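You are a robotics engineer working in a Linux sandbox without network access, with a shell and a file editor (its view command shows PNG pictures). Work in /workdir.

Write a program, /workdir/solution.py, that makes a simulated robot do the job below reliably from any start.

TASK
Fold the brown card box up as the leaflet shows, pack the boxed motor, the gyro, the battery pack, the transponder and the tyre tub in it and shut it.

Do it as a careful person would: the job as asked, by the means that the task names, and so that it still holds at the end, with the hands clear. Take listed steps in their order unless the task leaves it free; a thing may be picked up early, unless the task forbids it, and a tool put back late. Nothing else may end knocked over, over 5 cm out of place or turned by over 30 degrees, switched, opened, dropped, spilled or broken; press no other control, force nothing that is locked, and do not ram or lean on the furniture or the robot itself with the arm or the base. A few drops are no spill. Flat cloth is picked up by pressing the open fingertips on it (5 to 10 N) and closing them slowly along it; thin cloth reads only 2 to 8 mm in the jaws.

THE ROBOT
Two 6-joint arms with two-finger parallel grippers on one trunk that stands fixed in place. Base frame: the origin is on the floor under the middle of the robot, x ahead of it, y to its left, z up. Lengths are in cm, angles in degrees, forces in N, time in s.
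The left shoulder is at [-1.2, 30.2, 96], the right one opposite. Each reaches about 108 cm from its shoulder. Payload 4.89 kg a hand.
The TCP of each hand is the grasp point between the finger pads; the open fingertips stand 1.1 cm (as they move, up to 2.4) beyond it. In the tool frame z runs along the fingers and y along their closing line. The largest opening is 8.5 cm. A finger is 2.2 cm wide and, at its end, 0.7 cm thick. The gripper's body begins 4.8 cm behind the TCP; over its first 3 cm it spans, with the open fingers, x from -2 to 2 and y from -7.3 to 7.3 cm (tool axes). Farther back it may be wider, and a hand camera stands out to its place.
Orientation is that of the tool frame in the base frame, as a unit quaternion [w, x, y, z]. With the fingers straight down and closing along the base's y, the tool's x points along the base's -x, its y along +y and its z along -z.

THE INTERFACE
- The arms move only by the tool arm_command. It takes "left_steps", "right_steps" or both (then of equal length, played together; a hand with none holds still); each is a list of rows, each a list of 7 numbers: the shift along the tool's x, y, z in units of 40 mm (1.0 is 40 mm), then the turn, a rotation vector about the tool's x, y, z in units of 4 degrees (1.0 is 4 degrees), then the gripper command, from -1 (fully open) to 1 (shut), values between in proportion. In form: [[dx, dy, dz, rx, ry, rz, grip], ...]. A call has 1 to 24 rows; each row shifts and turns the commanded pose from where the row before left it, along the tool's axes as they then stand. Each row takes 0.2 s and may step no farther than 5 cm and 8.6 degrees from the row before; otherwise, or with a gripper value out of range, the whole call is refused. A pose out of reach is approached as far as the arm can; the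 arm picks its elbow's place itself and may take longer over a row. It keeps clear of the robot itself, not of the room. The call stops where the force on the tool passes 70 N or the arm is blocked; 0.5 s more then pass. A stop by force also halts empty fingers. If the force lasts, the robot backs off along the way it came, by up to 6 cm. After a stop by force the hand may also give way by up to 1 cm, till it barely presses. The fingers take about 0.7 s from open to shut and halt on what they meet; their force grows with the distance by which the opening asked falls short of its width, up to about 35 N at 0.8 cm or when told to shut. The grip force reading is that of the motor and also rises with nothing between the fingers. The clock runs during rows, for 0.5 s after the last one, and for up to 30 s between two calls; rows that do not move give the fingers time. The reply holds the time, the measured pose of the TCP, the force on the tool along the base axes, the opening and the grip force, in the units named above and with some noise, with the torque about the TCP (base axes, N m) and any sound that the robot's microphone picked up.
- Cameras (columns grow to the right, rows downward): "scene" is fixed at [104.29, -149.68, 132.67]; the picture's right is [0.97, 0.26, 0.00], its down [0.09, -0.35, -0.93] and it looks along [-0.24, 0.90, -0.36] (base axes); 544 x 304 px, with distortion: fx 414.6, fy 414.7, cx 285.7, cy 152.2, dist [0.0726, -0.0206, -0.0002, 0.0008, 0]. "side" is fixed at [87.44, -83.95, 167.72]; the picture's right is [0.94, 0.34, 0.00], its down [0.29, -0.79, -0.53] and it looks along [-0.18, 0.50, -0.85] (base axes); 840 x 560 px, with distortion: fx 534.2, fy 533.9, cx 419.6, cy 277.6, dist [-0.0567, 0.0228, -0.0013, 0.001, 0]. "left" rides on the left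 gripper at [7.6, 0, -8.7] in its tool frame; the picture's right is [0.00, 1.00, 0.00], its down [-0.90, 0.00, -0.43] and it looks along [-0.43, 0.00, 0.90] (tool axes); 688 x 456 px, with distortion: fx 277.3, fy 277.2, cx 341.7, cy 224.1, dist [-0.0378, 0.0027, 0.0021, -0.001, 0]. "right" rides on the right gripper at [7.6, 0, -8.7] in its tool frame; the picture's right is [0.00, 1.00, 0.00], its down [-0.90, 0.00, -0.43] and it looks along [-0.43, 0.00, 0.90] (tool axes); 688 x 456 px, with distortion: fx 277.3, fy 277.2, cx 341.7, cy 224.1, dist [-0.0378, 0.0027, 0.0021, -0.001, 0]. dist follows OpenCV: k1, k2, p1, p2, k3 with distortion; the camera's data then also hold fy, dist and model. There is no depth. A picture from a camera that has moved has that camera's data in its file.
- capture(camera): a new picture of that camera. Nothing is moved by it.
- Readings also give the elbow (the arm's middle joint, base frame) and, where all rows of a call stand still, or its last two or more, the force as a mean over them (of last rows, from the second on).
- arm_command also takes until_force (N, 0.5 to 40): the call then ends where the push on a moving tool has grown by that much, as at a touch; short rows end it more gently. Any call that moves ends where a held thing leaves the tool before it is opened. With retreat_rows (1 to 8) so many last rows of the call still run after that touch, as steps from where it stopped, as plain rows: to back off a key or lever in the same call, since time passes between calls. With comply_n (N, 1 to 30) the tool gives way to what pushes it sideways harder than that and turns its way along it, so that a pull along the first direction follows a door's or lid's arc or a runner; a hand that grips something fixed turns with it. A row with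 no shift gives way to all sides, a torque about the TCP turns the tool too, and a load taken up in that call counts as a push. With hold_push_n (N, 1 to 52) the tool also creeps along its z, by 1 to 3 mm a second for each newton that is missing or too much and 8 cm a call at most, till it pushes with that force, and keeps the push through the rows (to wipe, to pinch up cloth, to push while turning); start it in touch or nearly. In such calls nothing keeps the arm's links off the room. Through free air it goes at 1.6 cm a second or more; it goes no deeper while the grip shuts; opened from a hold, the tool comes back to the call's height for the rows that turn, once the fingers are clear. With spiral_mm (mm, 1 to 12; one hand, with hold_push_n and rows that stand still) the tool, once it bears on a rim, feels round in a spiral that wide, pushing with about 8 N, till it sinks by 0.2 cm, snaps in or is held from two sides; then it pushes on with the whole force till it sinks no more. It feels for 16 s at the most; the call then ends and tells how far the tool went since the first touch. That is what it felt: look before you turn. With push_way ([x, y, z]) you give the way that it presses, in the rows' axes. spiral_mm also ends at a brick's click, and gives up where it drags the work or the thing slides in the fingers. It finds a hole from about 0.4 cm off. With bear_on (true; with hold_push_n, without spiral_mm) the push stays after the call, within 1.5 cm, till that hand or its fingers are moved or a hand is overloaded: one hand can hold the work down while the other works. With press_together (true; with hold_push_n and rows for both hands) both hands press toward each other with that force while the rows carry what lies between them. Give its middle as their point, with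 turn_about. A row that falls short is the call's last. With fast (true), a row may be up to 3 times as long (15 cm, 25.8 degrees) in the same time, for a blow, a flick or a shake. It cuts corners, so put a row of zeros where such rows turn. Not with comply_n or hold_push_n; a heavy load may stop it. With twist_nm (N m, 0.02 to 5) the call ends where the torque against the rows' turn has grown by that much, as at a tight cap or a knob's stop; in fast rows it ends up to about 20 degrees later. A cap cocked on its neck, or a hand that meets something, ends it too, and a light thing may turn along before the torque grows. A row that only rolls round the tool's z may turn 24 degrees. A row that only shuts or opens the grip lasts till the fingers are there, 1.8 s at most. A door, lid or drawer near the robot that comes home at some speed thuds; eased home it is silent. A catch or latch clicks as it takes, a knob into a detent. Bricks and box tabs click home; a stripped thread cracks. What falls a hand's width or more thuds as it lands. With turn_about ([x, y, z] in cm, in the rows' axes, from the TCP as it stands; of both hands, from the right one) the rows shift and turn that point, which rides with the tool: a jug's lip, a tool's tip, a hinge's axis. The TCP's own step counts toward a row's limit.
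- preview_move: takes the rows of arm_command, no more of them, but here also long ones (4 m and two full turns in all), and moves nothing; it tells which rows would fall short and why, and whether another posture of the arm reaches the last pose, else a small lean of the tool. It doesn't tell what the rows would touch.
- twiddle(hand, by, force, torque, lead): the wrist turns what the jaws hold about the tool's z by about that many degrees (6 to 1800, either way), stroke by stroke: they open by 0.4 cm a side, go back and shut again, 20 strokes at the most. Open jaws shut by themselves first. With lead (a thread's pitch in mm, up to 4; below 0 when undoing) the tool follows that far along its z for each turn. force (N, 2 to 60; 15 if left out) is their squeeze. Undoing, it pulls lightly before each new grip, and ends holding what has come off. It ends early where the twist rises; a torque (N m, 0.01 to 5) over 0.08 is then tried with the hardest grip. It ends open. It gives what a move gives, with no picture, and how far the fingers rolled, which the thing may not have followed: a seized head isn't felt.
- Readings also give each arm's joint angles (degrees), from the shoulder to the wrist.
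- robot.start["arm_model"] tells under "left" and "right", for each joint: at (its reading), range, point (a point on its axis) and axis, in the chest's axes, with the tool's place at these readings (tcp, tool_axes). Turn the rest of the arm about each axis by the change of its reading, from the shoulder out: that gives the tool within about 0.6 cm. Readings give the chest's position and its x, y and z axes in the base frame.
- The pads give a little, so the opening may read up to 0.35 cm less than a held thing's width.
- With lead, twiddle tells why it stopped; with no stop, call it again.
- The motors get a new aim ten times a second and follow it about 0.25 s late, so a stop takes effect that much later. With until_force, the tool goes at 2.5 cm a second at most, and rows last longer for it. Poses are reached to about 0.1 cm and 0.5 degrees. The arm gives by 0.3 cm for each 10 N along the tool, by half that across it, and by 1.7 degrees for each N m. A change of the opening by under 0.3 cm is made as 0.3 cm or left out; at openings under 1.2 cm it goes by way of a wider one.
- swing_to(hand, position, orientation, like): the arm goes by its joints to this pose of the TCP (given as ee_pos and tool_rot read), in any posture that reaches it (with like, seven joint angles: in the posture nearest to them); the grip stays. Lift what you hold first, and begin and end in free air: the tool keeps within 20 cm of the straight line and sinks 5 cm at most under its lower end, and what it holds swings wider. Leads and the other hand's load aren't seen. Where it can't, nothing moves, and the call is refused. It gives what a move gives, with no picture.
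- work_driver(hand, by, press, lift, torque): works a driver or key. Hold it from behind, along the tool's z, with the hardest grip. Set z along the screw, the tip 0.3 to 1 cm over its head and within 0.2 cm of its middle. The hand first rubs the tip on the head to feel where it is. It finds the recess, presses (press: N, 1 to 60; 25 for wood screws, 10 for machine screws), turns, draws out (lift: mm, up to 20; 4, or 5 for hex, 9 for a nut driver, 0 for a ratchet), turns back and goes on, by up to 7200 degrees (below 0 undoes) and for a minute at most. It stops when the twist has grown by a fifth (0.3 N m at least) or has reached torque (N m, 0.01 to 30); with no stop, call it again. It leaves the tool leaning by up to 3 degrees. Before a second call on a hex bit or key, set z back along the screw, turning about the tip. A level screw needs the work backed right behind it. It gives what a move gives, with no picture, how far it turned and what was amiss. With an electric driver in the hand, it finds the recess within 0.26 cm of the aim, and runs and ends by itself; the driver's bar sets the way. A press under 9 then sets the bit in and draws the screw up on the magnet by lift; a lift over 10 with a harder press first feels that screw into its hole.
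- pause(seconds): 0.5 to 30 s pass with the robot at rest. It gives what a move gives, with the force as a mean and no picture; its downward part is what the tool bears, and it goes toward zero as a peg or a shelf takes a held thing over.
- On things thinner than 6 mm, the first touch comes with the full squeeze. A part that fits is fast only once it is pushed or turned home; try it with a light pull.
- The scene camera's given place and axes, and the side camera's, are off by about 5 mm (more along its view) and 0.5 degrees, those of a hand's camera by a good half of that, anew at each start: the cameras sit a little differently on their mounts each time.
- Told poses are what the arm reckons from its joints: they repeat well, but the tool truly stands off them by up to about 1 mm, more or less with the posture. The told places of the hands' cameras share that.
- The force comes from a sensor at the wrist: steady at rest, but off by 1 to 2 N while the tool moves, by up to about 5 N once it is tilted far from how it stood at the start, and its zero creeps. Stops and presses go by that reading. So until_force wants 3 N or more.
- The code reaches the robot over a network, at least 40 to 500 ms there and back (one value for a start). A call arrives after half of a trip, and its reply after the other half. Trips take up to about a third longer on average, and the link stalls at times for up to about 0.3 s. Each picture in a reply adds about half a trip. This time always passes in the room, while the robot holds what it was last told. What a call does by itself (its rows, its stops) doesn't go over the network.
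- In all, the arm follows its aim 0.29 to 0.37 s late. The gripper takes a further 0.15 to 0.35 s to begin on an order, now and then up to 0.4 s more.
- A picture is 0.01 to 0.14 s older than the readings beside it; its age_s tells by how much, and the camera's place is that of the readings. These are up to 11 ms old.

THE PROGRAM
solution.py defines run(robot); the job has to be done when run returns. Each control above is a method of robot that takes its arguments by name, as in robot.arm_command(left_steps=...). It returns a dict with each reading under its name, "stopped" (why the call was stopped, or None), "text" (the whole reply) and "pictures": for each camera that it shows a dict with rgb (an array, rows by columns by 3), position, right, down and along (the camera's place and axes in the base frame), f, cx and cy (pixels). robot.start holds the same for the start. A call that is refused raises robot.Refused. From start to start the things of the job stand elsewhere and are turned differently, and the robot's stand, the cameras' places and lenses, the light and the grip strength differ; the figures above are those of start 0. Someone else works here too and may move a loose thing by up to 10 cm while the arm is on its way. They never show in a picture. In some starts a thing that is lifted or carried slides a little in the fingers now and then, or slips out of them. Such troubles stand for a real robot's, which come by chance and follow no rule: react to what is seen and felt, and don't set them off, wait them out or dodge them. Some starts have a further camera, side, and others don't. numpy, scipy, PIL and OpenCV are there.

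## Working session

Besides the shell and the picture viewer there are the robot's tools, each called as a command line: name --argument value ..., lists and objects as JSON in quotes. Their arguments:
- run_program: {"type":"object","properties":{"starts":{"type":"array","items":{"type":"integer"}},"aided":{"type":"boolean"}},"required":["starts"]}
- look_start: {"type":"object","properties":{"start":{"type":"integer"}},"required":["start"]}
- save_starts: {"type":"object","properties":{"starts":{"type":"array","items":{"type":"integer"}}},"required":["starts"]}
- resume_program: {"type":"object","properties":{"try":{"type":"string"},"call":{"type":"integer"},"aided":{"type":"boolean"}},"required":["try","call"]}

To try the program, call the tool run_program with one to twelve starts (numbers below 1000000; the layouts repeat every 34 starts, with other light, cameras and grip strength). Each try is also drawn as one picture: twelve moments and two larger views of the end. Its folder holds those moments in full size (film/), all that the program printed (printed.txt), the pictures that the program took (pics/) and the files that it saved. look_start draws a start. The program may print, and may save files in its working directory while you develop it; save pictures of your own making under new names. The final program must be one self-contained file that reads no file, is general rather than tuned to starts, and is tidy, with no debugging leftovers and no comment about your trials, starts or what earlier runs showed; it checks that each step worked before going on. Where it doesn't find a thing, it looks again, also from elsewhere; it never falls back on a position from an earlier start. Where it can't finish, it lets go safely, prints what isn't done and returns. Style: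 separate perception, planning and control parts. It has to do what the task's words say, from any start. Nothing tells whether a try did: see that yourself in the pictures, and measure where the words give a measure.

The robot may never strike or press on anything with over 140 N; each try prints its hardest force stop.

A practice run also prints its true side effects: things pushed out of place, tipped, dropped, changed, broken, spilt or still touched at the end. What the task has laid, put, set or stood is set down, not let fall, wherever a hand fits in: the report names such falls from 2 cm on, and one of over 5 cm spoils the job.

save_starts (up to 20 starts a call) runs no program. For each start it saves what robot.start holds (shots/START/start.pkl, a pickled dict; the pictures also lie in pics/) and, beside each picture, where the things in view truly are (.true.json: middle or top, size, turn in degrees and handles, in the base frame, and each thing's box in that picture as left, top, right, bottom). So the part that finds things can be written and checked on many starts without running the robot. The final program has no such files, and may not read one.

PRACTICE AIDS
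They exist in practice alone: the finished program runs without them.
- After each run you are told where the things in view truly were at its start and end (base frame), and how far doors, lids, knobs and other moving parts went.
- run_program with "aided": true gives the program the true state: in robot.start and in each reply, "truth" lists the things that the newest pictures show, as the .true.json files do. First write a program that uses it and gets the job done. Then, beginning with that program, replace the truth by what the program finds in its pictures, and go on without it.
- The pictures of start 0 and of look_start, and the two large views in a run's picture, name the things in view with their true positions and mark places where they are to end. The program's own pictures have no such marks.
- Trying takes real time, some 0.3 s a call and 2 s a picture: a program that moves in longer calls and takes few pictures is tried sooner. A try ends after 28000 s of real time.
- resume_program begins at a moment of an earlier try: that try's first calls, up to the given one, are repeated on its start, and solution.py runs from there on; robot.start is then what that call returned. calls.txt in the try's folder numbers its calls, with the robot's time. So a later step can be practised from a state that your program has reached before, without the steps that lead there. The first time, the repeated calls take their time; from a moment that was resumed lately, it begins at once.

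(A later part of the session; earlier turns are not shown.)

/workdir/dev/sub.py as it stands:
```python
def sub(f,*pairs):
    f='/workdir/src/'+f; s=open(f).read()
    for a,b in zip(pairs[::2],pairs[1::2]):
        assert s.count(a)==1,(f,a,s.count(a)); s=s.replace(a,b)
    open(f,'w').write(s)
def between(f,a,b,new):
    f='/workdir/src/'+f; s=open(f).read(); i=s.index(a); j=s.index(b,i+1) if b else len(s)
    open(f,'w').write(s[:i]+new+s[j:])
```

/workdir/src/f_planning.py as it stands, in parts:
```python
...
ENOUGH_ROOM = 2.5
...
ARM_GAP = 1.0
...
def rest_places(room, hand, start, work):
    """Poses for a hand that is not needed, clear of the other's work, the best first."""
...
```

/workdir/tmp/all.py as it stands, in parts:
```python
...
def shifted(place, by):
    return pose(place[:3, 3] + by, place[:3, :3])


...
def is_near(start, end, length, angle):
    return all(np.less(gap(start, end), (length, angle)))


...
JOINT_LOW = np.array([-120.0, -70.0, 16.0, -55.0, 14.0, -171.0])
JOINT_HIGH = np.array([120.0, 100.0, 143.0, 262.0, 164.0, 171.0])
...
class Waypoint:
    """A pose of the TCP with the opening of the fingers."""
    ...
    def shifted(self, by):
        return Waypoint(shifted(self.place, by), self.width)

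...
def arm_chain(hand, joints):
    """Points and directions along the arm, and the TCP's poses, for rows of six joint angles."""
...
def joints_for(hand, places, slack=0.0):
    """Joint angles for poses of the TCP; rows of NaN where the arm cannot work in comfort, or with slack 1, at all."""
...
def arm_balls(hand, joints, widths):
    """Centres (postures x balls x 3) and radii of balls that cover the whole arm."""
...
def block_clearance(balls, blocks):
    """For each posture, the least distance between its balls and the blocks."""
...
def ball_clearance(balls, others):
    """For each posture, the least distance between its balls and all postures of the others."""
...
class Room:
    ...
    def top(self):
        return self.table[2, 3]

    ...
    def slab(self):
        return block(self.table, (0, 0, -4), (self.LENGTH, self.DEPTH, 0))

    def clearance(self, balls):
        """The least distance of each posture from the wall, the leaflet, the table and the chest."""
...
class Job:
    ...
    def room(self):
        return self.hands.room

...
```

```bash
cd /workdir; cat src/h_job.py; cat dev/w.py; cat dev/mk.sh; cat dev/both.sh; cat dev/dbg28.py
```

```text
# ======================================================================================
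# The job
# ======================================================================================

TRIES = 6
WIDE_VIEWS = [(25, 22), (72, 22)]
CLOSE_VIEWS = [(86, 32), (14, 32), (86, 12), (14, 12), (50, 14)]


class Job:
    """Keeps what is known of the box and the parts, and takes the steps one by one."""

    def __init__(self, robot):
        self.arms = Arms(robot)
        self.first_pictures = [Picture(camera, shot) for camera, shot in robot.start["pictures"].items() if camera != "side"]
        self.hands = Hands(self.arms, find_room(self.first_pictures))
        self.mounts, self.warmths = {}, {}
        self.box, self.loose, self.tidied, self.confirmations = None, {}, set(), 0
        self.steps = [*FOLDING, *CLOSING]

    @property
    def room(self):
        return self.hands.room

    def loose_blocks(self, without=None):
        return [part.block(place) for part, place in self.loose.items() if part != without]

    def about(self, without=None):
        """The blocks that the box and the parts take up."""
        return self.loose_blocks(without) + (self.box.blocks() + self.box.load_blocks(without) if self.box else [])

    def unpacked(self):
        return [part for part in PARTS if not self.box or part not in self.box.load]

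    def place_of(self, part):
        return self.box.place @ self.box.load[part] if part in self.box.load else self.loose.get(part)

    def book(self, part, place, overhang=0.4):
        """Notes that the part is at this place: packed if it lies well inside the folded box, or else loose."""
        inside = np.linalg.inv(self.box.place) @ place
        self.box.load.pop(part, None)
        self.loose.pop(part, None)
        if self.box.is_locked and stowage_room(part, inside) > -overhang:
            self.box.load[part] = shifted(inside, (CARD - inside[2, 3]) * Z)
        else:
            self.loose[part] = shifted(place, (self.room.top - place[2, 3]) * Z)

    def left_undone(self):
        return ([step.title for step in self.steps if step in FOLDING] + [f"pack the {part.name}" for part in self.unpacked()]
                + [step.title for step in self.steps if step in CLOSING])

    def do_all(self):
        self.persist(self.settle_in)
        while self.steps[0] in FOLDING:
            self.persist(self.fold)
        self.persist(lambda: self.make_room(self.steps))
        for _ in range(5 * len(PARTS)):
            if not self.persist(self.pack_next):
                break
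        if self.unpacked():
            raise Trouble("the parts do not go into the box")
        while self.steps:
            self.persist(self.fold)

    def persist(self, action):
        """Does the action; after a mishap, draws back, looks the table over and tries again."""
        self.confirmations = 0
        for attempt in range(TRIES):
            try:
                if attempt or self.box is None:
                    self.survey()
                return action()
            except (Trouble, ValueError) as trouble:
                print(f"Mishap: {trouble}.")
                self.hands.withdraw()
        raise Trouble(f"no success in {TRIES} tries")

    # ---- looking -----------------------------------------------------------------------

    def look(self, camera):
        return Picture(camera, self.arms.look(camera), self.mounts.get(camera, np.eye(4)), self.warmths.get(camera))

    def view(self, target, distance, **options):
        """A list with a picture of the target from about this distance; empty if no camera gets there."""
        blocks = self.about() + [block(self.room.table, (0, 0, 0), (Room.LENGTH, Room.DEPTH, 3))]
        hand = self.hands.go_to_view(target, distance, blocks, **options)
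        return [self.look(hand)] if hand else []

    def view_box(self, distance=40.0, **options):
        dots = self.box.dots()
        return self.view((dots.min(0) + dots.max(0)) / 2, distance, **options)

    def survey(self):
        """Looks the table over for the leaflet, the box and the loose parts, and looks closer while one is missing."""
        table = self.room.table
        pictures = [picture for spot in WIDE_VIEWS for picture in self.view(carry(table, (*spot, 0)), 52, wide=table[:3, 0])]
        if self.box is None:
            self.hands.room = find_room(self.first_pictures + pictures)
        elif pictures:
            self.room.leaflet = find_leaflet(pictures, table)
        last, box, sought = self.box, None, list(PARTS) if self.unpacked() else []
        for spot in [*CLOSE_VIEWS, None]:
            box = box or find_box(pictures, self.room, self.box)
            if box and self.box is None:
                box, _ = calibrate([picture for picture in self.first_pictures if picture.camera in HANDS] + pictures,
                                   self.room, box, self.mounts)
            if box:
                self.box = box
                for part, place in find_parts(pictures, self.room, sought).items():
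                    known = self.place_of(part)
                    if known is None or not is_near(part.matched(place, known), known, 1.0, 12.0):
                        self.book(part, place)
                    sought.remove(part)
            missing = [part.name for part in self.unpacked() if part in sought] if box else ["box"]
            if not missing:
                self.confirmations = self.confirmations + 1 if last and gap(last.place, box.place)[0] < 0.8 else 0
                return self.inspect() if self.box.load and self.steps[0] is RAISING else None
            if spot:
                pictures += self.view(carry(table, (*spot, 0)), 36)
        raise Trouble("cannot find the " + " and the ".join(missing))

    def inspect(self):
        """Takes a closer look at the open box and at what lies in it."""
        pictures = self.view(carry(self.box.place, 4 * Y), 30.0)
        self.box = track_box(pictures, self.room, self.box) or self.box
        for part, place in find_parts(pictures, self.room, list(self.box.load), CARD).items():
            self.book(part, place)

    def locate(self, part, hand, near):
        """The part's place as this hand sees it, or else as it is seen from elsewhere."""
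        level = near[2, 3] - self.room.top
        seen = find_part(self.look(hand), self.room, part, level)
        for picture in [] if seen else self.view(near[:3, 3], 26.0, unlike=[self.arms.place(hand)]):
            seen = find_part(picture, self.room, part, level)
        if seen is None:
            raise Trouble(f"the {part.name} is not in sight")
        return part.matched(seen[0], near)

    def check_place(self, hand):
        """A glance from where the hand is; it is overruled once two surveys running have found the box in its place."""
        if self.confirmations < 2 and has_moved(self.look(hand), self.room, self.box, self.loose_blocks()):
            raise Trouble("the box is not where it was")

    def check_fold(self, step, outcomes):
        """Sees where the box stands now, and that the panel rests where it should; with more looks if in doubt."""
        self.box, pictures, stands = self.box.folded(step.result), [], []
        middle = (self.box.dots().mean(0) + carry(self.box.motions()[step.panel], PANELS[step.panel].dots).mean(0)) / 2
        for looks, distance in enumerate((35.0, 30.0, 32.0)[:step.looks + 1], 1):
            for picture in self.view(middle, distance, wide=self.box.place[:3, 1], unlike=stands):
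                pictures.append(picture)
                stands.append(self.arms.place(picture.camera))
            seen = self.box.folded(fold_state(pictures, self.room, self.box, step.panel, outcomes))
            box = track_box(pictures, self.room, seen) or find_box(pictures, self.room, seen) or find_box(
                pictures, self.room, self.box)
            if box:
                self.box = self.box.at(box.place)
                seen = self.box.folded(fold_state(pictures, self.room, self.box, step.panel, outcomes))
                if step.is_done(seen.folds) and looks >= step.looks:
                    self.box = seen
                    return
        self.box = seen
        raise Trouble(f"the card has not stayed as it should on trying to {step.title}" if box else "the box is not in sight")

    # ---- making room -------------------------------------------------------------------

    def settle_in(self):
        """Brings the blank to where it can be folded, and has each camera see it from two sides to learn its error."""
        self.make_room(self.steps)
        pictures = []
        for hand in HANDS:
            pictures += self.view_box(38.0, hands=[hand])
            pictures += self.view_box(27.0, hands=[hand], unlike=[self.arms.place(hand)])
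        self.box, seen = calibrate(pictures, self.room, self.box, self.mounts)
        if not seen:
            raise Trouble("the box is not where it was")
        self.warmths = usual_warmths(pictures, self.room)

    def make_room(self, steps):
        """Slides the box to where the steps can be done, or as many as possible, and takes the parts out of the way."""
        plans = (plan_place(self.room, self.box, steps[:count]) for count in sorted({len(steps), max(1, len(steps) - 1), 1})[::-1])
        goal, taken = next(filter(None, plans), (None, None))
        if goal is None:
            raise Trouble(f"no place on the table leaves room to {steps[0].title}")
        for _ in range(6):
            if is_near(self.box.place, goal, 1.0, 2.5):
                break
            route = plan_route(self.room, self.box, goal)
            slide = plan_slide(self.room, self.box, route)
            if slide is None:
                raise Trouble("no hand can slide the box")
            self.clear_away(joined(taken, slide.balls), card_balls(self.box, route))
            self.slide(slide)
        self.clear_away(taken, card_balls(self.box, [self.box.place]))

    def in_the_way(self, part, taken):
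        return room_around(self.loose[part][:3, 3], taken)[0] < 0.3

    def clear_away(self, work, card):
        """Parks the parts that lie where the hands will work, or that the card would come up to."""
        for part, place in list(self.loose.items()):
            now, nearest = (room_around(place[:3, 3], (card[0][:count], card[1]))[0] for count in (1, None))
            if self.in_the_way(part, work) or nearest < min(now - 0.7, 1.0):
                goals = self.parking_places(part, place[:3, 3], joined(work, card))
                if not self.move_part(plan_transfers(self.room, part, place, goals, self.about(part), rough=True)):
                    raise Trouble(f"the {part.name} cannot be taken out of the way")

    def parking_places(self, part, near, taken):
        return parking_places(self.room, self.loose[part], near, taken, [place for each, place in self.loose.items() if each != part])

    def slide(self, slide):
        hand, (_, *path, above) = slide.hand, slide.path
        self.hands.bring(hand, slide.path, self.about())
        self.check_place(hand)
        if self.box.is_locked:
            self.arms.follow(hand, path[:1], step=1.5)
            self.arms.grip(hand, 0.0)
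            self.arms.follow(hand, [point.opened(0.0) for point in path], step=1.0, angle=3, wait=2)
            self.arms.grip(hand, above.width)
        else:
            self.hands.drag(hand, path, SLIDE_FORCE, step=1.5)
        self.arms.follow(hand, [above], step=2.5)
        self.box = self.box.at(shifted(self.box.place, (path[-1].place - path[0].place)[:3, 3]))
        box = find_box(self.view_box(), self.room, self.box)
        if box is None:
            raise Trouble("the box is not seen after it was slid")
        self.box = box

    # ---- folding -----------------------------------------------------------------------

    def take_up(self, step):
        """Holds the card down, and brings the other hand to the start of the step's path."""
        team = plan_step(self.room, self.box, step)
        if team is None or any(self.in_the_way(part, team.balls) for part in self.loose):
            self.make_room(self.steps)
            team = plan_step(self.room, self.box, step)
        if team is None:
            raise Trouble(f"the hands have no room to {step.title}")
        holder, hold = other(team.hand), team.hold.moved(self.box.place)
        opening = placed(step.path[:2], self.box.place, team.rolled)
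        self.hands.bring(holder, [hold.shifted(HOLD_APPROACH * Z), hold], self.about())
        self.check_place(holder)
        self.hands.take_hold(holder, hold)
        if not self.hands.try_travel(team.hand, opening[0], self.about()):
            raise Trouble(f"the {team.hand} arm has no free way")
        self.check_place(team.hand)
        self.arms.follow(team.hand, opening, step=2.5, wait=2)
        self.arms.settle(team.hand)
        return team

    def fold(self):
        step = self.steps[0]
        raised = self.box.folds.get(step.panel, 0)
        work = step.again if step.again and raised > 35 else step
        team, place, outcomes = self.take_up(work), self.box.place, step.outcomes
        try:
            if work.crease and raised < 12:
                place = self.hands.lift_edge(team.hand, work.crease, place, team.rolled, work.press)
            stroke = placed(work.stroke if work.crease else work.stroke[2:], place, team.rolled)
            self.arms.follow(team.hand, stroke, step=work.pace, angle=3, wait=2)
            if work.pinch and self.hands.pinch_home(team.hand, placed(work.pinch, place, team.rolled)):
                outcomes = [step.result]
            if team.together:
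                self.hands.work_together({hand: placed(path, place) for hand, path in team.together.items()})
        except Trouble as trouble:
            print(f"Mishap: {trouble}.")
            self.hands.withdraw()
        self.check_fold(step, outcomes)
        self.steps.pop(0)

    # ---- packing -----------------------------------------------------------------------

    def move_part(self, transfers):
        """Does the first of the transfers for which the hand has a free way; returns whether there was one."""
        hitches = Counter()
        for transfer in transfers:
            if hitches[transfer.hand] < 3 and self.hands.reach(transfer.hand, transfer.approach() + transfer.carriage(), self.about()):
                self.carry_out(transfer)
                return True
            hitches[transfer.hand] += 1
        return False

    def carry_out(self, transfer):
        part, hand = transfer.part, transfer.hand
        start = self.locate(part, hand, transfer.start)
        self.book(part, start)
        transfer = corrected(self.room, transfer, start, self.about(part))
        if transfer is None:
            raise Trouble(f"the {part.name} does not lie as it seemed to")
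        self.hands.bring(hand, transfer.approach() + transfer.carriage(), self.about())
        self.hands.transfer(transfer)
        self.book(part, transfer.goal)
        if part in self.box.load:
            self.check_place(hand)
        self.book(part, self.locate(part, hand, transfer.goal))

    def packings(self, part, leeway):
        """Ways to put the part into the box, and then ways to bring it to where a hand can do that."""
        start, blocks = self.place_of(part), self.about(part)
        slots = slot_places(self.room, self.box, part, leeway)
        yield from plan_transfers(self.room, part, start, slots, blocks)
        if part in self.loose:
            stops = self.parking_places(part, (start + self.box.place)[:3, 3] / 2, card_balls(self.box, [self.box.place]))
            yield from plan_fetchings(self.room, part, start, stops, slots, blocks)

    def draw_near(self, part):
        """Draws a part that the fingers cannot get round a little nearer; returns whether a hand could."""
        for _ in range(3):
            start = self.loose[part]
            hand, path = plan_drag(self.room, part, start, self.about(part)) or (None, None)
            if not hand or not self.hands.reach(hand, path, self.about()):
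                return False
            self.book(part, self.locate(part, hand, start))
            if is_near(self.loose[part], start, 0.4, 10.0):
                break
        self.hands.bring(hand, path, self.about())
        self.arms.follow(hand, path[:2], step=1.5)
        self.hands.drag(hand, path[2:-1], DRAG_FORCE, step=0.5)
        self.arms.follow(hand, path[-1:], step=1.5, wait=2)
        self.book(part, self.locate(part, hand, start))
        return True

    def pack_next(self):
        """Takes a part toward a slot in the box, the nearest first and the round one last; returns whether one was left."""
        parts = sorted(self.loose, key=lambda part: (part.is_round, gap(self.loose[part], self.box.place)[0]))
        if not parts:
            return False
        for part in [part for part, place in self.box.load.items() if off_slot(part, place) > 1.1 and part not in self.tidied]:
            self.tidied.add(part)
            if self.move_part(self.packings(part, 0.8)):
                return True
        for part in parts:
            if any(self.move_part(self.packings(part, leeway)) for leeway in (0.8, np.inf)):
                return True
            self.book(part, self.loose[part], overhang=1.6)
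            if part in self.box.load or self.draw_near(part):
                return True
        raise Trouble(f"no hand can take the {parts[0].name}")


def run(robot):
    job = Job(robot)
    try:
        job.do_all()
        print("The box is folded, packed and shut.")
    except Trouble as trouble:
        print(f"Stopped: {trouble}. Not done: {'; '.join(job.left_undone())}.")
    finally:
        job.hands.withdraw()
import json as _json, time as _time, traceback as _tb
np.set_printoptions(precision=2, suppress=True, linewidth=200)
_L=open('log.txt','a'); _S={'calls':0,'truth':{},'job':None,'clock':0}
def log(*a): _L.write(f"[{_S['calls']} {_S['clock']:.0f}s] "+' '.join(map(str,a))+'\n'); _L.flush()
_print=print
def print(*a): _print(f"[{_S['calls']}]",*a); log('PRINT',*a)
def _angles(): return {t['name'].replace('brown card box ',''):round(t['now']) for t in _S.get('now',[]) if 'now' in t}
def _boxerr(box):
    b=_S['truth'].get('brown card box')
    if not b or box is None: return ''
    return f"boxerr {carry(np.linalg.inv(box.place),b['centre'])[:2]} {wrapped(b['yaw']-bearing(box.place[:3,0])):.1f}"
def _rel(job,p):
    M=np.linalg.inv(job.room.table)@p; return f"({M[0,3]:.1f},{M[1,3]:.1f},{bearing(M[:3,0]):.0f})"
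def _wrap(owner,name,before=None,after=None):
    f=getattr(owner,name) if not isinstance(owner,dict) else owner[name]
    def g(*a,**k):
        if before: log(name,before(*a,**k))
        t=_time.process_time()
        try: r=f(*a,**k)
        except Trouble as e: log(name,'TROUBLE',e); raise
        if after: log(name,'->',after(r,*a,**k),f'cpu{_time.process_time()-t:.0f}')
        return r
    if isinstance(owner,dict): owner[name]=g
    else: setattr(owner,name,g)
def _parterr(part,place):
    t=_S['truth'].get(part.name)
    return f"{part.name} err {np.array(t['centre'][:2])-place[:2,3]} {wrapped(t['yaw']-bearing(place[:3,0]),180):.0f}" if t else part.name
_G=globals()
_wrap(Job,'survey',None,lambda r,j,*a,**k:_boxerr(j.box)+' at '+_rel(j,j.box.place)+' '+'; '.join(_parterr(p,q) for p,q in j.loose.items()))
_wrap(Job,'check_place',None,lambda r,j,h,*a,**k:h+' '+_boxerr(j.box))
_wrap(Job,'check_fold',None,lambda r,j,*a,**k:_boxerr(j.box))
_wrap(Job,'slide',lambda j,s,*a:s.hand+' from '+_rel(j,j.box.place),lambda r,j,s,*a:_rel(j,j.box.place)+_boxerr(j.box))
_wrap(Job,'settle_in',None,lambda r,j:_boxerr(j.box))
_wrap(Job,'take_up',lambda j,s:'======== '+s.title,lambda r,j,s:f"{r.hand} rolled {r.rolled} hold {r.hold.place[:3,3]} lean {np.degrees(np.arccos(min(1,-r.hold.place[2,2]))):.0f}")
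_wrap(Job,'carry_out',lambda j,t,*a,**k:f"======== {t.part.name} {t.hand} lean {np.degrees(np.arccos(min(1,-t.grasp.place[2,2]))):.0f} h{t.height} {_rel(j,t.start)} > {_rel(j,t.goal)} {k}",lambda r,j,t,*a,**k:_parterr(t.part,t.goal))
_wrap(_G,'fold_state',None,lambda r,p,room,box,name,*a,**k:f"{ {k:round(v) for k,v in r.items()} } n{len(p)} truth { {k:v for k,v in _angles().items() if v} }")
_wrap(Hands,'pinch_home',None,lambda r,*a:r)
_wrap(_G,'plan_place',None,lambda r,room,box,steps,*a:f"{len(steps)} steps "+(_rel(_S['job'],r[0]) if r else 'none'))
_wrap(_G,'calibrate',None,lambda r,p,room,box,mo:f"n{len(p)} {r[1]} "+_boxerr(r[0])+str({c:(M[:3,3],turn_between(np.eye(4),M)) for c,M in mo.items()}))
_wrap(_G,'find_part',None,lambda r,pic,room,part,*a,**k:pic.camera+' '+(_parterr(part,r[0])+f' doubt {r[1]:.2f}' if r else part.name+' none'))
_wrap(Hands,'lift_edge',None,lambda r,s,h,c,place,*a:f"felt {(np.linalg.inv(place)@r)[:2,3]}")
_wrap(Arms,'press',None,lambda r,s,h,way,force,unl,*a,**k:f"{h} {r} want {force} got {-np.dot(s.force(h)-unl,way):.1f}")
_wrap(Arms,'grip',None,lambda r,s,h,w,*a,**k:f"{h} {w:.1f} got {s.width(h)}")
_cf=Job.check_fold
def _cf2(s,step,o):
    try: _cf(s,step,o)
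    finally:
        if step is SHUTTING:
            un=[]
            for k in range(1):
                for p in s.view(carry(s.box.place,(0,0,4)),30,unlike=un): un.append(s.arms.place(p.camera))
            log('extra views',_angles())
Job.check_fold=_cf2
_init=Job.__init__
def _ji(s,robot): _S['job']=s; _init(s,robot)
Job.__init__=_ji
_run=run
def _spy(robot):
    for nm in('arm_command','capture'):
        def f(_o=getattr(robot,nm),_n=nm,**k):
            r=_o(**k); _S['calls']+=1; _S['clock']=r.get('clock',_S['clock'])
            if _n=='capture':
                _S['now']=r.get('truth') or []
                for t in _S['now']: _S['truth'][t['name']]=t
                open('truth.jsonl','a').write(_json.dumps([_S['calls'],_S['now']])+'\n')
            else:
                fs={h:np.round(r[h+'_force'],0) for h in HANDS if k.get(h+'_steps')}
                if r['stopped']: log('STOP',r['stopped'][:150],fs)
                elif any(np.linalg.norm(v)>45 for v in fs.values()): log('FORCE',fs)
                for l in r['text'].split('\n'):
                    if not re.match(r'(left|right)[_ ](ee_pos|tool_rot|mean|force|torque|width|grasp|joint|elbow)|chest|clock|hardest|stops so|truth',l) and len(l)>3 and not r['stopped']: log('TXT',l[:150])
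            return r
        setattr(robot,nm,f)
def run(robot):
    _spy(robot)
    try: _run(robot)
    except Exception: log(_tb.format_exc()); raise
    log('END cpu',_time.process_time())
#!/bin/bash
cd /workdir; python - "$@" <<'P'
import sys,glob
open('solution.py','w').write('\n\n'.join(open(f).read() for f in sorted(glob.glob('src/*.py'))+sys.argv[1:]))
P
#!/bin/bash
# dev/both.sh "[layouts]" [save|load]
cd /workdir; python dev/fake.py "list($1)[::2]" $2 > tmp/f0.txt 2>&1 & python dev/fake.py "list($1)[1::2]" $2 > tmp/f1.txt 2>&1; wait
cat tmp/f0.txt tmp/f1.txt | sort -n | sed 's/Mishap: //g; s/cal4 //g' | cut -c1-${W:-220}
import sys; sys.argv=['x','[]']
exec(open('/workdir/dev/fake.py').read())
tt=m.Hands.try_travel; n=[0]
def t2(s,hand,goal,blocks):
    r=tt(s,hand,goal,blocks)
    if not r and s.hold:
        ends=joints_for(hand,[s.arms.aim[hand].place,goal.place],1.); ob=s.arms.balls(other(hand))
        free=plan_travel(s.room,hand,s.arms.aim[hand],goal,blocks)
        print('FAIL',hand,ends.round(),'other',joints_for(other(hand),[s.arms.place(other(hand))],1.).round(),'endclear',ball_clearance(arm_balls(hand,ends,8.5),ob),s.room.clearance(arm_balls(hand,ends,8.5)),'without other:',bool(free))
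        n[0]+=1
        if n[0]>1: raise SystemExit
    return r
m.Hands.try_travel=t2
for a in (11,28): n[0]=0; fake_run(a)
```

```bash
cd /workdir; cat dev/fake.py; cat dev/sub.py; cat dev/lg.sh
```

```text
import sys,pickle,time,os; os.environ.setdefault('OMP_NUM_THREADS','1'); os.environ.setdefault('OPENBLAS_NUM_THREADS','1')
exec(open('/workdir/dev/ld.py').read())
class Fake:
    class Refused(Exception): pass
    def __init__(s,start):
        s.start=pickle.load(open(f'/workdir/shots/{start}/start.pkl','rb')); s.t=0; s.calls=0; s.pics=0; s.room=trueroom(start); t=truth(start)
        s.T={h:pose(s.start[h+'_ee_pos'],Rotation.from_quat(np.roll(s.start[h+'_tool_rot'],-1)).as_matrix()) for h in HANDS}
        s.w={h:8.5 for h in HANDS}; P=lambda n:pose([*t[n]['centre'][:2],74],turn(Z,t[n]['yaw']))
        s.box=P('brown card box'); s.parts={p:P(p.name) for p in PARTS}; s.held={}; s.extra={h:np.zeros(3) for h in HANDS}; s.thick=0; s.sliding=None; s.log=[]
    def tip(s,h): return carry(s.T[h],tip_length(s.w[h])*Z)
    def rep(s,stopped=None):
        r=dict(stopped=stopped,text='',clock=s.t)
        for h,T in s.T.items():
            q=joints_for(h,[T],slack=1.5)[0]; assert not np.isnan(q).any(),(h,T)
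            r.update({h+'_ee_pos':T[:3,3].copy(),h+'_tool_rot':np.roll(Rotation.from_matrix(T[:3,:3]).as_quat(),1),h+'_width':s.held[h][2] if h in s.held else s.w[h],
              h+'_force':[0,0,0],h+'_joint angles':[*q[:2],0,*q[2:]],h+'_grasp_force':0})
        return r
    def arm_command(s,left_steps=None,right_steps=None,until_force=None,**kw):
        s.calls+=1
        for h,rows in(('left',left_steps),('right',right_steps)):
            if not rows: continue
            assert len(rows)<=24
            for r in rows:
                r=np.array(r); assert np.linalg.norm(r[:3])*4<=5 and np.linalg.norm(r[3:6])*4<=8.6,r
                if until_force==4 and r is not None and s.held.get(h,[0])[0] and (s.T[h]@s.held[h][1])[2,3]<74.2: break
                s.T[h]=s.T[h]@pose(r[:3]*4,Rotation.from_rotvec(np.radians(r[3:6]*4)).as_matrix()); s.w[h]=(1-r[6])*4.25
                if h in s.held and s.w[h]>.5:
                    p,M,_=s.held.pop(h)
                    if p: Q=s.T[h]@M; s.parts[p]=pose([*Q[:2,3],74],turn(Z,bearing(Q[:3,0])))
                elif h not in s.held and s.w[h]<.1:
                    for p,Q in s.parts.items():
                        if np.linalg.norm(s.tip(h)-Q[:3,3]-Z)<2.2: s.held[h]=(p,np.linalg.inv(s.T[h])@Q,3.)
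                    b=carry(np.linalg.inv(s.box),s.tip(h))
                    if np.linalg.norm(b[:2]-(0,-7.3))<.9 and b[2]<3.2: s.held[h]=(None,None,.93)
            n=len(rows)
        s.t+=.2*n+.8
        return s.rep("force" if until_force and until_force<6 else None)
    def capture(s,camera): s.pics+=1; return dict(text='',pictures={camera:None})
def fake_run(start,mode=""):
    f=Fake(start); saved=dict(m.__dict__); J=m.Job; H=m.Hands; keep=(J.slide,J.carry_out,J.take_up,H.lift_edge,m.Arms.press); log=f.log
    class Pic:
        def __init__(s,c,*a): s.camera=c
    m.Picture=Pic; m.find_room=lambda p:f.room; m.find_leaflet=lambda *a:f.room.leaflet
    m.find_box=lambda p,r,last=None:(last.at(f.box) if last else Box(f.box)) if p else None; m.track_box=lambda p,r,b:b.at(f.box); m.has_moved=lambda *a:False; m.calibrate=lambda p,r,b,mo:(log.append(f'cal{len(p)}') or b,True)
    m.find_part=lambda p,r,part,l=0:(shifted(f.parts[part],l*Z),.1); m.fold_state=lambda p,r,b,n,o:{k:b.folds[k] for k in o[0]}
    m.usual_warmths=lambda *a:{}; H.lift_edge=lambda s,h,c,place,r,p:place; m.Arms.press=lambda *a,**k:True
    def slide(s,sl):
        a,b=sl.path[1].place,sl.path[-2].place; M=b@np.linalg.inv(a); old=f.box
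        new=M@f.box if s.box.is_locked else pose(f.box[:3,3]+.74*(b-a)[:3,3],turn(Z,.38*bearing(M[:3,0]))@f.box[:3,:3])
        def fb(p,r,last=None): f.box=new; return last.at(new) if p else None
        m.find_box=fb; keep[0](s,sl); r=rel(f.room.table,new); log.append(f'S{sl.hand[0]}{r[0]:.0f},{r[1]:.0f},{wrapped(r[2]-90):.0f}')
    def move_part(s,t):
        into_box=t.goal[2,3]>74.1
        r=rel(f.room.table,t.goal); lean=np.degrees(np.arccos(-t.grasp.place[2,2]))
        log.append(f"{t.part.name[:3]}{t.hand[0].upper()}{lean:.0f}h{t.height:.0f}"+('@%.0f,%.0f,%.0f'%tuple(rel(f.box,t.goal)*(1,1,1/90)) if into_box else f'>{r[0]:.0f},{r[1]:.0f}')); keep[1](s,t)
    dr=H.drag
    def drag(s,h,path,force,step):
        dr(s,h,path,force,step)
        if force==DRAG_FORCE:
            p=min(f.parts,key=lambda p:np.linalg.norm(f.parts[p][:3,3]-path[0].place[:3,3])); f.parts[p]=shifted(f.parts[p],.7*(path[-1].place-path[0].place)[:3,3])
            log.append(f"D{p.name[:3]}{h[0]}{np.degrees(np.arccos(-path[0].place[2,2])):.0f}>%.0f,%.0f"%tuple(rel(f.room.table,f.parts[p])[:2]))
    H.drag=drag
    def take_up(s,st):
        t=keep[2](s,st); log.append(t.hand[0]+'%.0f'%(np.degrees(np.arccos(min(1,-t.hold.place[2,2])))/10)); return t
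    J.slide,J.carry_out,J.take_up=slide,move_part,take_up
    m.print=lambda t:log.append('['+t[:90]+']') if 'folded, p' not in t else log.append('OK')
    t=time.time(); pn,ini,si=J.pack_next,J.__init__,J.settle_in; fn=f'/workdir/tmp/pk{start}.pkl'
    if mode=='save':
        def pack_next(s):
            pickle.dump((f.T,f.w,f.box,{p.name:q for p,q in f.parts.items()},s.box.folds),open(fn,'wb')); raise SystemExit
        J.pack_next=pack_next
    if mode=='load':
        f.T,f.w,f.box,parts,folds=pickle.load(open(fn,'rb')); f.parts={p:parts[p.name] for p in PARTS}; f.start.update(f.rep())
        def init(s,r): ini(s,r); s.box=Box(f.box,folds); s.loose=dict(f.parts); s.steps=list(m.CLOSING)
        J.__init__=init; J.settle_in=lambda s:None
    try: m.run(f)
    except SystemExit: pass
    finally:
        J.pack_next,J.__init__,J.settle_in=pn,ini,si; log[:]=[x for i,x in enumerate(log) if x not in log[max(0,i-2):i] or len(x)<4]
        H.drag=dr; J.slide,J.carry_out,J.take_up,H.lift_edge,m.Arms.press=keep; m.__dict__.update(saved)
        print(start,' '.join(log),f'| sim {f.t:.0f} calls {f.calls} pics {f.pics} cpu {time.time()-t:.0f}',flush=True)
if __name__=='__main__':
    for a in eval(sys.argv[1]): fake_run(a,*sys.argv[2:])
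def sub(f,*pairs):
    f='/workdir/src/'+f; s=open(f).read()
    for a,b in zip(pairs[::2],pairs[1::2]):
        assert s.count(a)==1,(f,a,s.count(a)); s=s.replace(a,b)
    open(f,'w').write(s)
def between(f,a,b,new):
    f='/workdir/src/'+f; s=open(f).read(); i=s.index(a); j=s.index(b,i+1) if b else len(s)
    open(f,'w').write(s[:i]+new+s[j:])
#!/bin/bash
# dev/lg.sh run [from] [to]
awk -v a=${2:-0} -v b=${3:-99999} '{n=substr($1,2)+0; if (substr($1,1,1)!="[" || (n>=a && n<=b)) print}' /workdir/runs/$1/log.txt | grep -v "find_part\|press -> .* True" | sed 's/ cpu[0-2]$//; s/stopped in //; s/the commanded pose.*{/{/; s/array//g; s/'"'"'//g' | cut -c1-${W:-230}
```

```bash
cd /workdir; cat src/e_strokes.py
```

```text
# ======================================================================================
# Planning: the strokes that fold the card, in the box's frame
# ======================================================================================

RAMP = 6.0
ROW_TIME, SETTING_TIME = 0.2, 2.6
FREE_HEIGHT = 10.0


def dwell(point, seconds=0.8):
    """The hand stays at the point till the fingers have followed, or a crease has taken its set."""
    return [point] * round(seconds / ROW_TIME)


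class Crease:
    """The upright plane across a crease, with coordinates (out from the crease, up from the table)."""

    def __init__(self, name, length):
        self.origin, self.outward, self.length = PANELS[name].hinge * (1, 1, 0), PANELS[name].outward, length

    def face(self, angle, radius):
        """The point of the panel's outer face at this radius."""
        return np.array([radius * cos(angle) + CREASE_HEIGHT * sin(angle),
                         CREASE_HEIGHT * (1 - cos(angle)) + radius * sin(angle)])

    def pad(self, point, lean=RAMP, width=OPEN, finger=1):
        """The end of the outer (1) or inner (-1) finger's pad at a point, with the hand leaning outward."""
        return fingertip_at(self.origin + point[0] * self.outward + point[1] * Z,
                            -Z * cos(lean) - self.outward * sin(lean), self.outward, width, finger)

    def shut_fingers(self, point, lean):
        """The middle of the shut fingers' end at a point, with their flat side toward the crease."""
        return fingertip_at(self.origin + point[0] * self.outward + point[1] * Z,
                            -Z * cos(lean) - self.outward * sin(lean), np.cross(self.outward, Z), 0.0)

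    def lift(self, bite=0.4, to=52.0):
        """The pad, pressed on the edge that lies on the table, takes it up by friction; then it leaves the edge."""
        angles = np.linspace(0, to, 9)[1:]
        return ([self.pad(self.face(angle, self.length - depth)) for angle, depth in zip(angles, [bite] + [0.5] * 7)],
                [self.pad(self.face(angle, self.length + 0.9)) for angle in (to - 10, to / 2)])

    def behind(self, angle, lean=RAMP, width=OPEN, ahead=0.2, overlap=1.4):
        """The pad lies behind the raised panel: at first on its edge, then with its end on the face."""
        if angle >= 90 - lean:
            return self.pad(self.face(angle, self.length - overlap), lean, width)
        point = self.face(angle, self.length) - overlap * np.array([sin(lean), cos(lean)]) - (ahead, 0)
        return self.pad((point[0], max(point[1], 0.25 + 0.8 * sin(lean))), lean, width)

    def push_over(self, to):
        """The pad pushes the raised panel over and lets it spring back."""
        def behind(angle):
            return self.behind(angle, width=np.interp(angle, (90, 120), (OPEN, 4.0)))

        over = [behind(angle) for angle in np.linspace(10, to, int(to / 8))]
        back = [behind(angle) for angle in np.linspace(to, 60, 6)[1:]]
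        clear = self.pad(self.face(55, self.length + 1.0))
        return [self.behind(10, ahead=-0.8), *over, *dwell(over[-1], SETTING_TIME), *back, clear, clear.shifted(6 * Z)]


def ear_stroke(side, end, to=163.0):
    """One finger backs the side while the other sweeps the ear round and pinches it to the side."""
    sign, way = SIDES[side], ENDS[end]
    reach, height = 3.8, 3.2
    apex = np.array([sign * (SIDE_X + 0.25), way * EAR_Y, height])

    def jaws(angle, off=0.0, wider=0.0):
        half = (180 - angle) / 2
        inside = -sign * X * sin(half) - way * Y * cos(half)
        depth = reach * cos(half) - PAD_HALF_WIDTH - CREASE_HEIGHT * sin(half) - off
        return fingertip_at(apex + depth * inside, -Z, np.cross(Z, inside),
                            min(OPEN, 2 * reach * sin(half) + CARD * cos(half) + wider))

    start = jaws(0, off=3.4)
    sweep = [jaws(angle) for angle in np.linspace(0, to, 17)]
    back = [jaws(angle) for angle in (135, 110)] + [jaws(90, off=0.6, wider=2.5)]
    rise = (FREE_HEIGHT - height) * Z
    return [start.shifted(rise), start, *sweep, *dwell(sweep[-1], SETTING_TIME), *back, back[-1].shifted(rise)]


FRONT_CREASE = Crease("front", TOP_Y - WALL_Y + CREASE_HEIGHT)


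def roll_over_stroke(start=10.0):
    """One finger stands the front wall up, and the other turns the inner wall down over the ears."""
    wall = TOP_Y - WALL_Y

    def jaws(roll):
        outer = FRONT_CREASE.face(90, wall - np.interp(roll, (90, 160), (1.2, 4.1)))
        crease = (CREASE_HEIGHT + wall) * Y[:2] + (INNER_Y - TOP_Y) * heading(90 + min(roll, 90))[:2]
        inner = crease + FRONT_CREASE.face(90 + roll, np.interp(roll, (110, 150), (3.7, 4.25))) - (0, CREASE_HEIGHT)
        span = inner - outer
        return FRONT_CREASE.pad(outer, bearing((-span[0], span[1])), np.linalg.norm(span))

    stand_up = [FRONT_CREASE.behind(angle, np.interp(angle, (40, 88), (30, 48)), overlap=1.2)
                for angle in np.linspace(start, 88, 10)]
    return [FRONT_CREASE.behind(start, 30, ahead=-2.0), *stand_up, *(jaws(roll) for roll in (55, *range(70, 151, 10)))]


def pinch_stroke():
    """The pads reach down to the floor and draw the inner wall's edge along it till its tabs stand over their slots."""
    return [point for out, height, lean, width in (
        (0.25, 1.5, 0, 3.6), (0.25, 0.35, 0, 3.6), (0.15, 0.35, 0, 2.6), (0.2, 0.5, 4, 2.0),
        (0.3, 0.8, 7, 1.1), (0.3, 1.0, 4, 0.0), (0.2, 1.05, 0, 0.0))
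        for point in dwell(FRONT_CREASE.pad((out, height), lean, width))]


BACK_CREASE = Crease("back", FLAP_Y - WALL_Y + CREASE_HEIGHT)
TUCKING_BACK = 84.0


def lid_point(back, lid, radius):
    """The point of the lid's outer face at this radius from its crease, in the plane of the back crease."""
    return (LID_Y - WALL_Y) * heading(back)[:2] + BACK_CREASE.face(back + lid, radius)


def on_lid(back, lid, radius, off=0.0, lean=50.0):
    """The open hand leans back, with the end of its upper finger on the lid."""
    angle = back + lid
    off += FINGER_THICKNESS * max(0.0, sin(angle + lean))
    return BACK_CREASE.pad(lid_point(back, lid, radius) + off * heading(angle - 90)[:2], lean,
                           np.interp(angle, (16, 70), (0.0, OPEN)), finger=-1)


def astride_lid(back, slope):
    """One finger backs the back wall while the other bears on the lid; slope is how far the lid has turned in all."""
    behind = BACK_CREASE.face(back, WALL_HEIGHT - 1.1)
    spans = np.array([lid_point(back, slope - back, radius) - behind for radius in np.linspace(6, 9, 31)])
    span = [np.interp(OPEN, np.linalg.norm(spans, axis=1), part) for part in spans.T]
    return BACK_CREASE.pad(behind, bearing((-span[0], span[1])))


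def lower_lid_stroke():
    start = on_lid(12, 2, 12.8, off=1.0)
    rise = [on_lid(back, 4, np.interp(back, (56, 86), (12.6, 10.5))) for back in np.linspace(16, 86, 8)]
    over = [on_lid(90, lid, radius) for lid, radius in ((10, 9.9), (20, 8.8), (30, 7.7), (38, 7.6))]
    return [start.shifted(5 * Y + 9 * Z), start.shifted(3 * Y + Z), start, *rise, *over,
            astride_lid(90, 136), astride_lid(90, 145)]


def flap_point(back, lid, flap, radius):
    """The point of the flap's outer face at this radius from its crease, in the plane of the back crease."""
    return ((LID_Y - WALL_Y) * heading(back) + (FLAP_Y - LID_Y) * heading(back + lid))[:2] + BACK_CREASE.face(
        back + lid + flap, radius)


def lid_lift_stroke(flap, to=55.0):
    """The fingers take the lid by its flap and lift it, a little taut, so that the back crease gives."""
    def holding(angle, width=0.0):
        slope = angle + flap - 0.2 * angle
        tip = (FLAP_Y - WALL_Y + min(0.12, angle / 30)) * heading(angle) + 1.8 * heading(slope)
        return fingertip_at(BACK_CREASE.origin + tip[0] * Y + (tip[1] + CREASE_HEIGHT) * Z,
                            -Y * cos(slope) - Z * sin(slope), Y, width)

    rest = sprung_back(to)
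    return [holding(0, 4.0).drawn_back(5.0).shifted(4 * Z), holding(0, 4.0).drawn_back(4.0), holding(0, 4.0),
            *dwell(holding(0)), *(holding(angle) for angle in np.linspace(0, to, 8)), holding((to + rest) / 2),
            holding(rest), *dwell(holding(rest, 4.0)), holding(rest, 4.0).drawn_back(6.0)]


def on_flap(slope, flap, radius, lean, off=0.0):
    """The shut fingers, leaning forward, with their inner edge on the flap's outer face."""
    edge = flap_point(TUCKING_BACK, slope - TUCKING_BACK, flap, radius) + off * heading(slope + flap - 90)[:2]
    return FRONT_CREASE.shut_fingers(np.array([-2 * WALL_Y - edge[0], edge[1]]) + PAD_HALF_WIDTH * heading(-lean)[:2], lean)


def on_front_wall(lean):
    return FRONT_CREASE.shut_fingers((0.1, 5.5), lean)


def tuck_strokes(lean):
    """The paths of the hand that lowers the lid and, in step, of that which leaves the front wall to tuck the flap in."""
    hold, back = on_front_wall(lean), TUCKING_BACK
    ready, tucked = on_flap(156, 42, 3.3, lean, off=1.3), on_flap(167, 105, 2.1, lean)
    waiting, away = ready.shifted(-2.5 * Y), tucked.shifted(3 * Z - 5 * Y)
    shares = np.linspace(0.25, 1, 4)
    rows = [(90, 145, hold.shifted(0.6 * Z)), (90, 145, hold.shifted(Z - 5 * Y)), (90, 145, waiting),
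            (88, 150, waiting), (back, 157, waiting), (back, 157, ready)]
    rows += [(back, 157, on_flap(156, flap, radius, lean))
             for flap, radius in zip(np.linspace(53, 107, 6), np.linspace(3.3, 2.8, 6))]
    rows += [(back, 157 + 12 * share, on_flap(156 + 11 * share, 107 - 2 * share, 2.8 - 0.7 * share, lean)) for share in shares]
    rows += [(back + 3 * share, 169 + 6 * share, tucked.shifted(-2.5 * share ** 2 * Y)) for share in shares]
    rows += [(87, 175, away), (89, 178, away), (90, 183, away), (90, 183, away)]
    leave = [astride_lid(90, 181).shifted(0.6 * Y + up * Z) for up in (0.6, 6)]
    return [astride_lid(*row[:2]) for row in rows] + leave, [row[2] for row in rows] + [away] * 2


@dataclass(eq=False)
class Step:
    """A step of the leaflet: one hand holds a panel down while the other folds another with the stroke.

    passes are folds that the card goes through on the way, result those at which it should come to rest, and
    outcomes all at which it may. With a crease, the panel is first lifted off the table by its edge, under a
    push of press. pinch is a stroke that follows till the tabs lock, and again the step to take after a half success.
    looks is how many pictures it takes to be sure of the result.
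    """
    title: str
    panel: str
    stroke: list
    passes: list
    result: dict
    outcomes: list = None
    tolerance: float = 13.0
    held: str = "floor"
    crease: Crease = None
    press: float = 9.0
    wide: float = 0.8
    pace: float = 0.6
    pinch: list = ()
    again: "Step" = None
    looks: int = 1

    def __post_init__(self):
        self.outcomes = self.outcomes or [{self.panel: angle} for angle in range(-34 if "ear" in self.panel else 0, 114, 2)]

    @cached_property
    def path(self):
        if not self.crease:
            return [*self.stroke, *self.pinch]
        return [*(self.crease.pad((self.crease.length + self.wide, height)) for height in (FREE_HEIGHT, 0.7)),
                *itertools.chain(*self.crease.lift()), *self.stroke, *self.pinch]

    def is_done(self, folds):
        return all(abs(folds[name] - angle) < self.tolerance for name, angle in self.result.items() if name in folds)


def edge_fold(title, name, length, to, result, **options):
    crease = Crease(name, length)
    passes = [{name: angle} for angle in (0, 90, min(to, 155))]
    return Step(title, name, crease.push_over(to), passes, result, crease=crease, **options)


def side_step(side):
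    def folds(angle):
        return {side: angle, **{f"{side} {end} ear": np.interp(angle, (66, 80), (0, -29)) for end in ENDS}}

    return edge_fold(f"fold the {side} side up", side, SIDE_EDGE - SIDE_X, 166, folds(84),
                     outcomes=[folds(angle) for angle in range(0, 100, 2)])


def ear_step(side, end):
    ear = f"{side} {end} ear"
    passes = [{side: 88, ear: angle} for angle in (0, 90, 130, 163)]
    return Step(f"turn the {ear} in", ear, ear_stroke(side, end), passes, {ear: 93}, pace=0.5)


def locking_step():
    def folds(*rows):
        return [dict(zip(("front", "top", "inner"), row)) for row in rows]

    locked, = folds((90, 83, 96))
    outcomes = folds(*((front, top, 0) for front in range(0, 90, 11) for top in (15, 48, 81)),
                     *((87, 97, inner) for inner in (10, 25, 40, 55)), (25, 40, 70), (50, 70, 55))
    again = roll_over_stroke(35)
    step = Step("roll the front wall over the ears", "front", [again[0].shifted(FREE_HEIGHT * Z), *again],
                folds((50, 81, 0), (90, 80, 4), (90, 90, 50)), {**locked, **dict.fromkeys(SIDES, 90)},
                outcomes, pace=0.5, pinch=pinch_stroke())
    return replace(step, stroke=roll_over_stroke(), crease=FRONT_CREASE, press=10.0, wide=3.0, again=step)


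FOLDING = [
    *(side_step(side) for side in SIDES),
    *(ear_step(side, end) for end in ENDS for side in SIDES),
    edge_fold("crease the top of the front wall", "top", INNER_END - TOP_Y, 156, {"top": 81}, press=6.0),
    locking_step(),
    *(edge_fold(f"fold the {side} wing up", f"{side} wing", WING_EDGE - WING_X, 178, {f"{side} wing": 95}, held="lid")
      for side in SIDES),
    edge_fold("fold the flap up", "flap", FLAP_END - FLAP_Y, 108, {"flap": 55}, held="lid"),
]
RAISING = Step("raise the lid", "back", lid_lift_stroke(55), [{"back": angle} for angle in (0, 30, 55)], {"back": 16},
               tolerance=7.0, held="top", pace=1.2)
SHUT = {"back": 88, "lid": 94, "flap": 84}
LID_STATES = [
    *({"back": 87, "lid": lid, "flap": 89} for lid in range(70, 93, 2)),
    *({"back": back, "lid": lid, "flap": 55} for back in range(12, 44, 2) for lid in (0, 4, 8)),
    *({"back": back, "lid": lid, "flap": 55} for back in range(44, 55, 2) for lid in range(0, 57, 2)),
]
SHUTTING = Step("shut the box", "back", lower_lid_stroke(), [], SHUT, [SHUT, *LID_STATES], tolerance=7.5, pace=0.8, looks=2)
CLOSING = [RAISING, SHUTTING]
WALL_LEANS = (25, 15, 35)
HOLD_SPOTS = {"floor": list(itertools.product((-5, 0, 5), (-3.5, 0, 3.5))),
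              "lid": list(itertools.product((-4, 0, 4), (16, 19, 22)))}
```

```bash
cd /workdir/dev; cat > e12.py <<'EOF'
exec(open('/workdir/dev/sub.py').read())
between('f_planning.py','def plan_travel(','def rest_places(','''def joint_leg(first, last):
    return np.linspace(first, last, 2 + int((np.abs(last - first) * (1, 1, 1, 0.5, 0.5, 0.3)).max() / 1.5))


def search_route(ends, is_free):
    """Postures that lead from one end to the other by free legs, found by growing a tree from each; or None."""
    random, trees = np.random.default_rng(0), [[[end]] for end in ends]
    for attempt in range(900):
        near, far = trees[::-1] if attempt % 2 else trees
        branch = near[int(len(near) * random.random() ** 2)]
        stride = random.choice((6, 14, 30)) * ((0, -0.3, 0, 0, 0, 0) + random.normal(size=6) * (1, 0.7, 0.7, 1, 0.7, 1))
        stop = np.clip(branch[-1] + stride, JOINT_LOW + 3, JOINT_HIGH - 8)
        if is_free(stop, stop) and is_free(branch[-1], stop):
            near.append([*branch, stop])
            meeting = min(far, key=lambda candidate: np.abs(candidate[-1] - stop).max())
            if is_free(stop, meeting[-1]):
                stops = [*branch, stop, *meeting[::-1]][::-1 if attempt % 2 else 1]
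                route = [0]
                while route[-1] < len(stops) - 1:
                    route.append(next(index for index in range(len(stops) - 1, 0, -1)
                                      if index == route[-1] + 1 or is_free(stops[route[-1]], stops[index])))
                return [stops[index] for index in route]
    return None


def plan_travel(room, hand, start, goal, blocks, other_balls=None):
    """A path through free air from one waypoint to another, or None."""
    ends = joints_for(hand, [start.place, goal.place], slack=1.0)
    if np.isnan(ends).any():
        return None
    blocks = [*blocks, room.slab()]

    def free_room(joints):
        least = np.inf
        for width in {start.width, goal.width}:
            balls = arm_balls(hand, joints, width)
            least = np.minimum(least, np.minimum(room.clearance(balls), block_clearance(balls, blocks)))
            if other_balls:
                least = np.minimum(least, ball_clearance(balls, other_balls) - ARM_GAP)
        return least

    at_ends = free_room(ends) - 0.15

    def is_free(*stops):
        if np.isnan(stops).any():
            return False
        joints = np.concatenate([joint_leg(first, last) for first, last in zip(stops, stops[1:])])
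        needed = np.minimum(ENOUGH_ROOM, (at_ends + 0.04 * np.abs(joints[:, None] - ends).max(2)).min(1))
        return np.isfinite(joints_for(hand, arm_chain(hand, joints)[-1], slack=1.0)).all() and (free_room(joints) >= needed).all()

    tops = [joints_for(hand, [shifted(point.place, rise * Z) for point in (start, goal)]) for rise in (6, 12, 20, 30)]
    routes = ([ends[0], *between, ends[1]] for between in [[], *(top[part] for top in tops for part in ([0], [1], [0, 1]))])
    route = next((route for route in routes if is_free(*route)), None) or search_route(ends, is_free)
    if route is None:
        return None
    path = [start]
    for place in arm_chain(hand, np.concatenate([joint_leg(*leg) for leg in zip(route, route[1:])]))[-1][:-1]:
        if not is_near(path[-1].place, place, 2.4, 4.5):
            path.append(Waypoint(place, goal.width))
    return path[1:] + [goal]


''')
EOF
python e12.py; cat ld.py; (timeout 550 python dbg28.py 2>&1 | cut -c1-600)
```

```text
import sys,types,pickle,time,glob,json,os
os.environ.setdefault('OMP_NUM_THREADS','1')
sys.path.insert(0,'/workdir/dev')
import numpy as np, cv2
from vis import truth,loadpic
m=types.ModuleType('sol'); sys.modules['sol']=m
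exec(compile('\n\n'.join(open(f).read() for f in sorted(glob.glob('/workdir/src/*.py'))),'/workdir/tmp/all.py','exec'),m.__dict__)
open('/workdir/tmp/all.py','w').write('\n\n'.join(open(f).read() for f in sorted(glob.glob('/workdir/src/*.py'))))
from sol import *
np.set_printoptions(precision=2,suppress=True,linewidth=200)
def startpics(s,side=False):
    d=pickle.load(open(f'/workdir/shots/{s}/start.pkl','rb'))
    return [Picture(c,p) for c,p in d['pictures'].items() if side or c!='side']
D={1:10,3:10,9:10,16:10,23:5,26:5}
def truetable(s): s%=34; return pose(74*Z,turn(Z,0 if s in(4,11,26,28) else -45))@pose([20,15+D.get(s,0),0])
def trueleaf(s):
    l=truth(s%34).get("card box leaflet")
    if not l: return truetable(s)@pose((50,34.8,0))
    R=turn(Z,l['yaw']); c=np.array([*l['centre'][:2],74.])
    return pose(c,R)@pose((0,-7.2,0))
def trueroom(s): return Room(truetable(s),trueleaf(s))
def runpics(run,first=1,last=9999):
    out=[]
    for f in sorted(glob.glob(f'/workdir/runs/{run}/pics/[0-9][0-9][0-9]*_*.png')):
        n,c=os.path.basename(f)[:-4].split('_')[:2]
        if first<=int(n)<=last: p=Picture(c,loadpic(f)); p.n=int(n); out.append(p)
    return out
def rel(A,B):
    M=np.linalg.inv(A)@B; return np.array([M[0,3],M[1,3],bearing(M[:3,0])])
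def callpics(run):
    """pictures by call number"""
    calls=[int(l.split()[0]) for l in open(f'/workdir/runs/{run}/calls.txt') if 'capture' in l]
    fs=[f for f in sorted(glob.glob(f'/workdir/runs/{run}/pics/[0-9][0-9][0-9]*_*.png'),key=lambda f:int(os.path.basename(f).split('_')[0])) if not os.path.basename(f).startswith('000')]
    return dict(zip(calls[-len(fs):],fs))
def pic(f,mounts={},warm={}):
    c=os.path.basename(f)[:-4].split('_')[1]; return Picture(c,loadpic(f),mounts.get(c,np.eye(4)),warm.get(c))
def mount(t,r): return pose(t,Rotation.from_rotvec(r,degrees=True).as_matrix())
def overlay(p,box,marks=True,room=None,col=(0,255,0)):
    im=np.uint8(p.rgb[:,:,::-1]).copy(); M=box.motions()
    for n,pa in PANELS.items():
        for u in p.project(carry(M[n],pa.rim[0])):
            if np.isfinite(u).all(): cv2.circle(im,tuple(np.int32(u*16)),12,col,-1,cv2.LINE_AA,4)
    if marks:
        for u in m.outline_marks(p,p.cardness(room),box,5)[1]: cv2.circle(im,tuple(np.int32(u*16)),24,(0,0,255),-1,cv2.LINE_AA,4)
    return im
def sheet(ims,cols=3,s=.7,labels=None,out='/workdir/tmp/m.png'):
    ims=[cv2.resize(i,(int(688*s),int(456*s)),interpolation=cv2.INTER_AREA) for i in ims]
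    for i,l in zip(ims,labels or []): cv2.putText(i,str(l),(5,18),0,.6,(255,0,255),2)
    while len(ims)%cols: ims.append(ims[0]*0)
    cv2.imwrite(out,np.vstack([np.hstack(ims[i:i+cols]) for i in range(0,len(ims),cols)]))
def folds_after(n):
    f={}
    for s in FOLDING[:n]: f.update(s.result)
    return f
11 cal4 tyrR0h5>7,31 Sl42,14,22 Sr39,12,24 Sr38,12,24 cal4 r3 l4 r0 [Mishap: the right arm has no free way.] l0 r0 l0 l3 l3 r3 r4 r4 traR0h8@4,3,-1 boxL30h8@4,-2,-1 batL15h8@-1,3,-1 Dgyrl50>80,35 Dgyrl32>77,32 gyrL44h5>57,21 [Mishap: the gyro does not lie as it seemed to.] gyrL0h8@-1,-2,1 tyrR0h8@-6,1,0 r3 r3 OK | sim 1142 calls 356 pics 81 cpu 44
28 cal4 traL0h5>17,5 Sl56,15,-5 Sl56,14,-5 cal4 l4 Sl56,8,-5 Sl56,7,-5 l4 l4 l4 r0 l3 l3 tyrR0h5>9,29 traR0h5>7,19 Sl44,13,14 Sl41,14,19 Sr40,15,20 l4 r3 r4 r4 traR0h8@4,3,-1 batL30h8@4,-2,-1 boxL30h8@-1,-2,1 tyrR0h8@-6,1,-0 [Mishap: no hand can take the gyro.] [Stopped: no success in 6 tries. Not done: pack the gyro; raise the lid; shut the box.] | sim 1081 calls 341 pics 86 cpu 123
```

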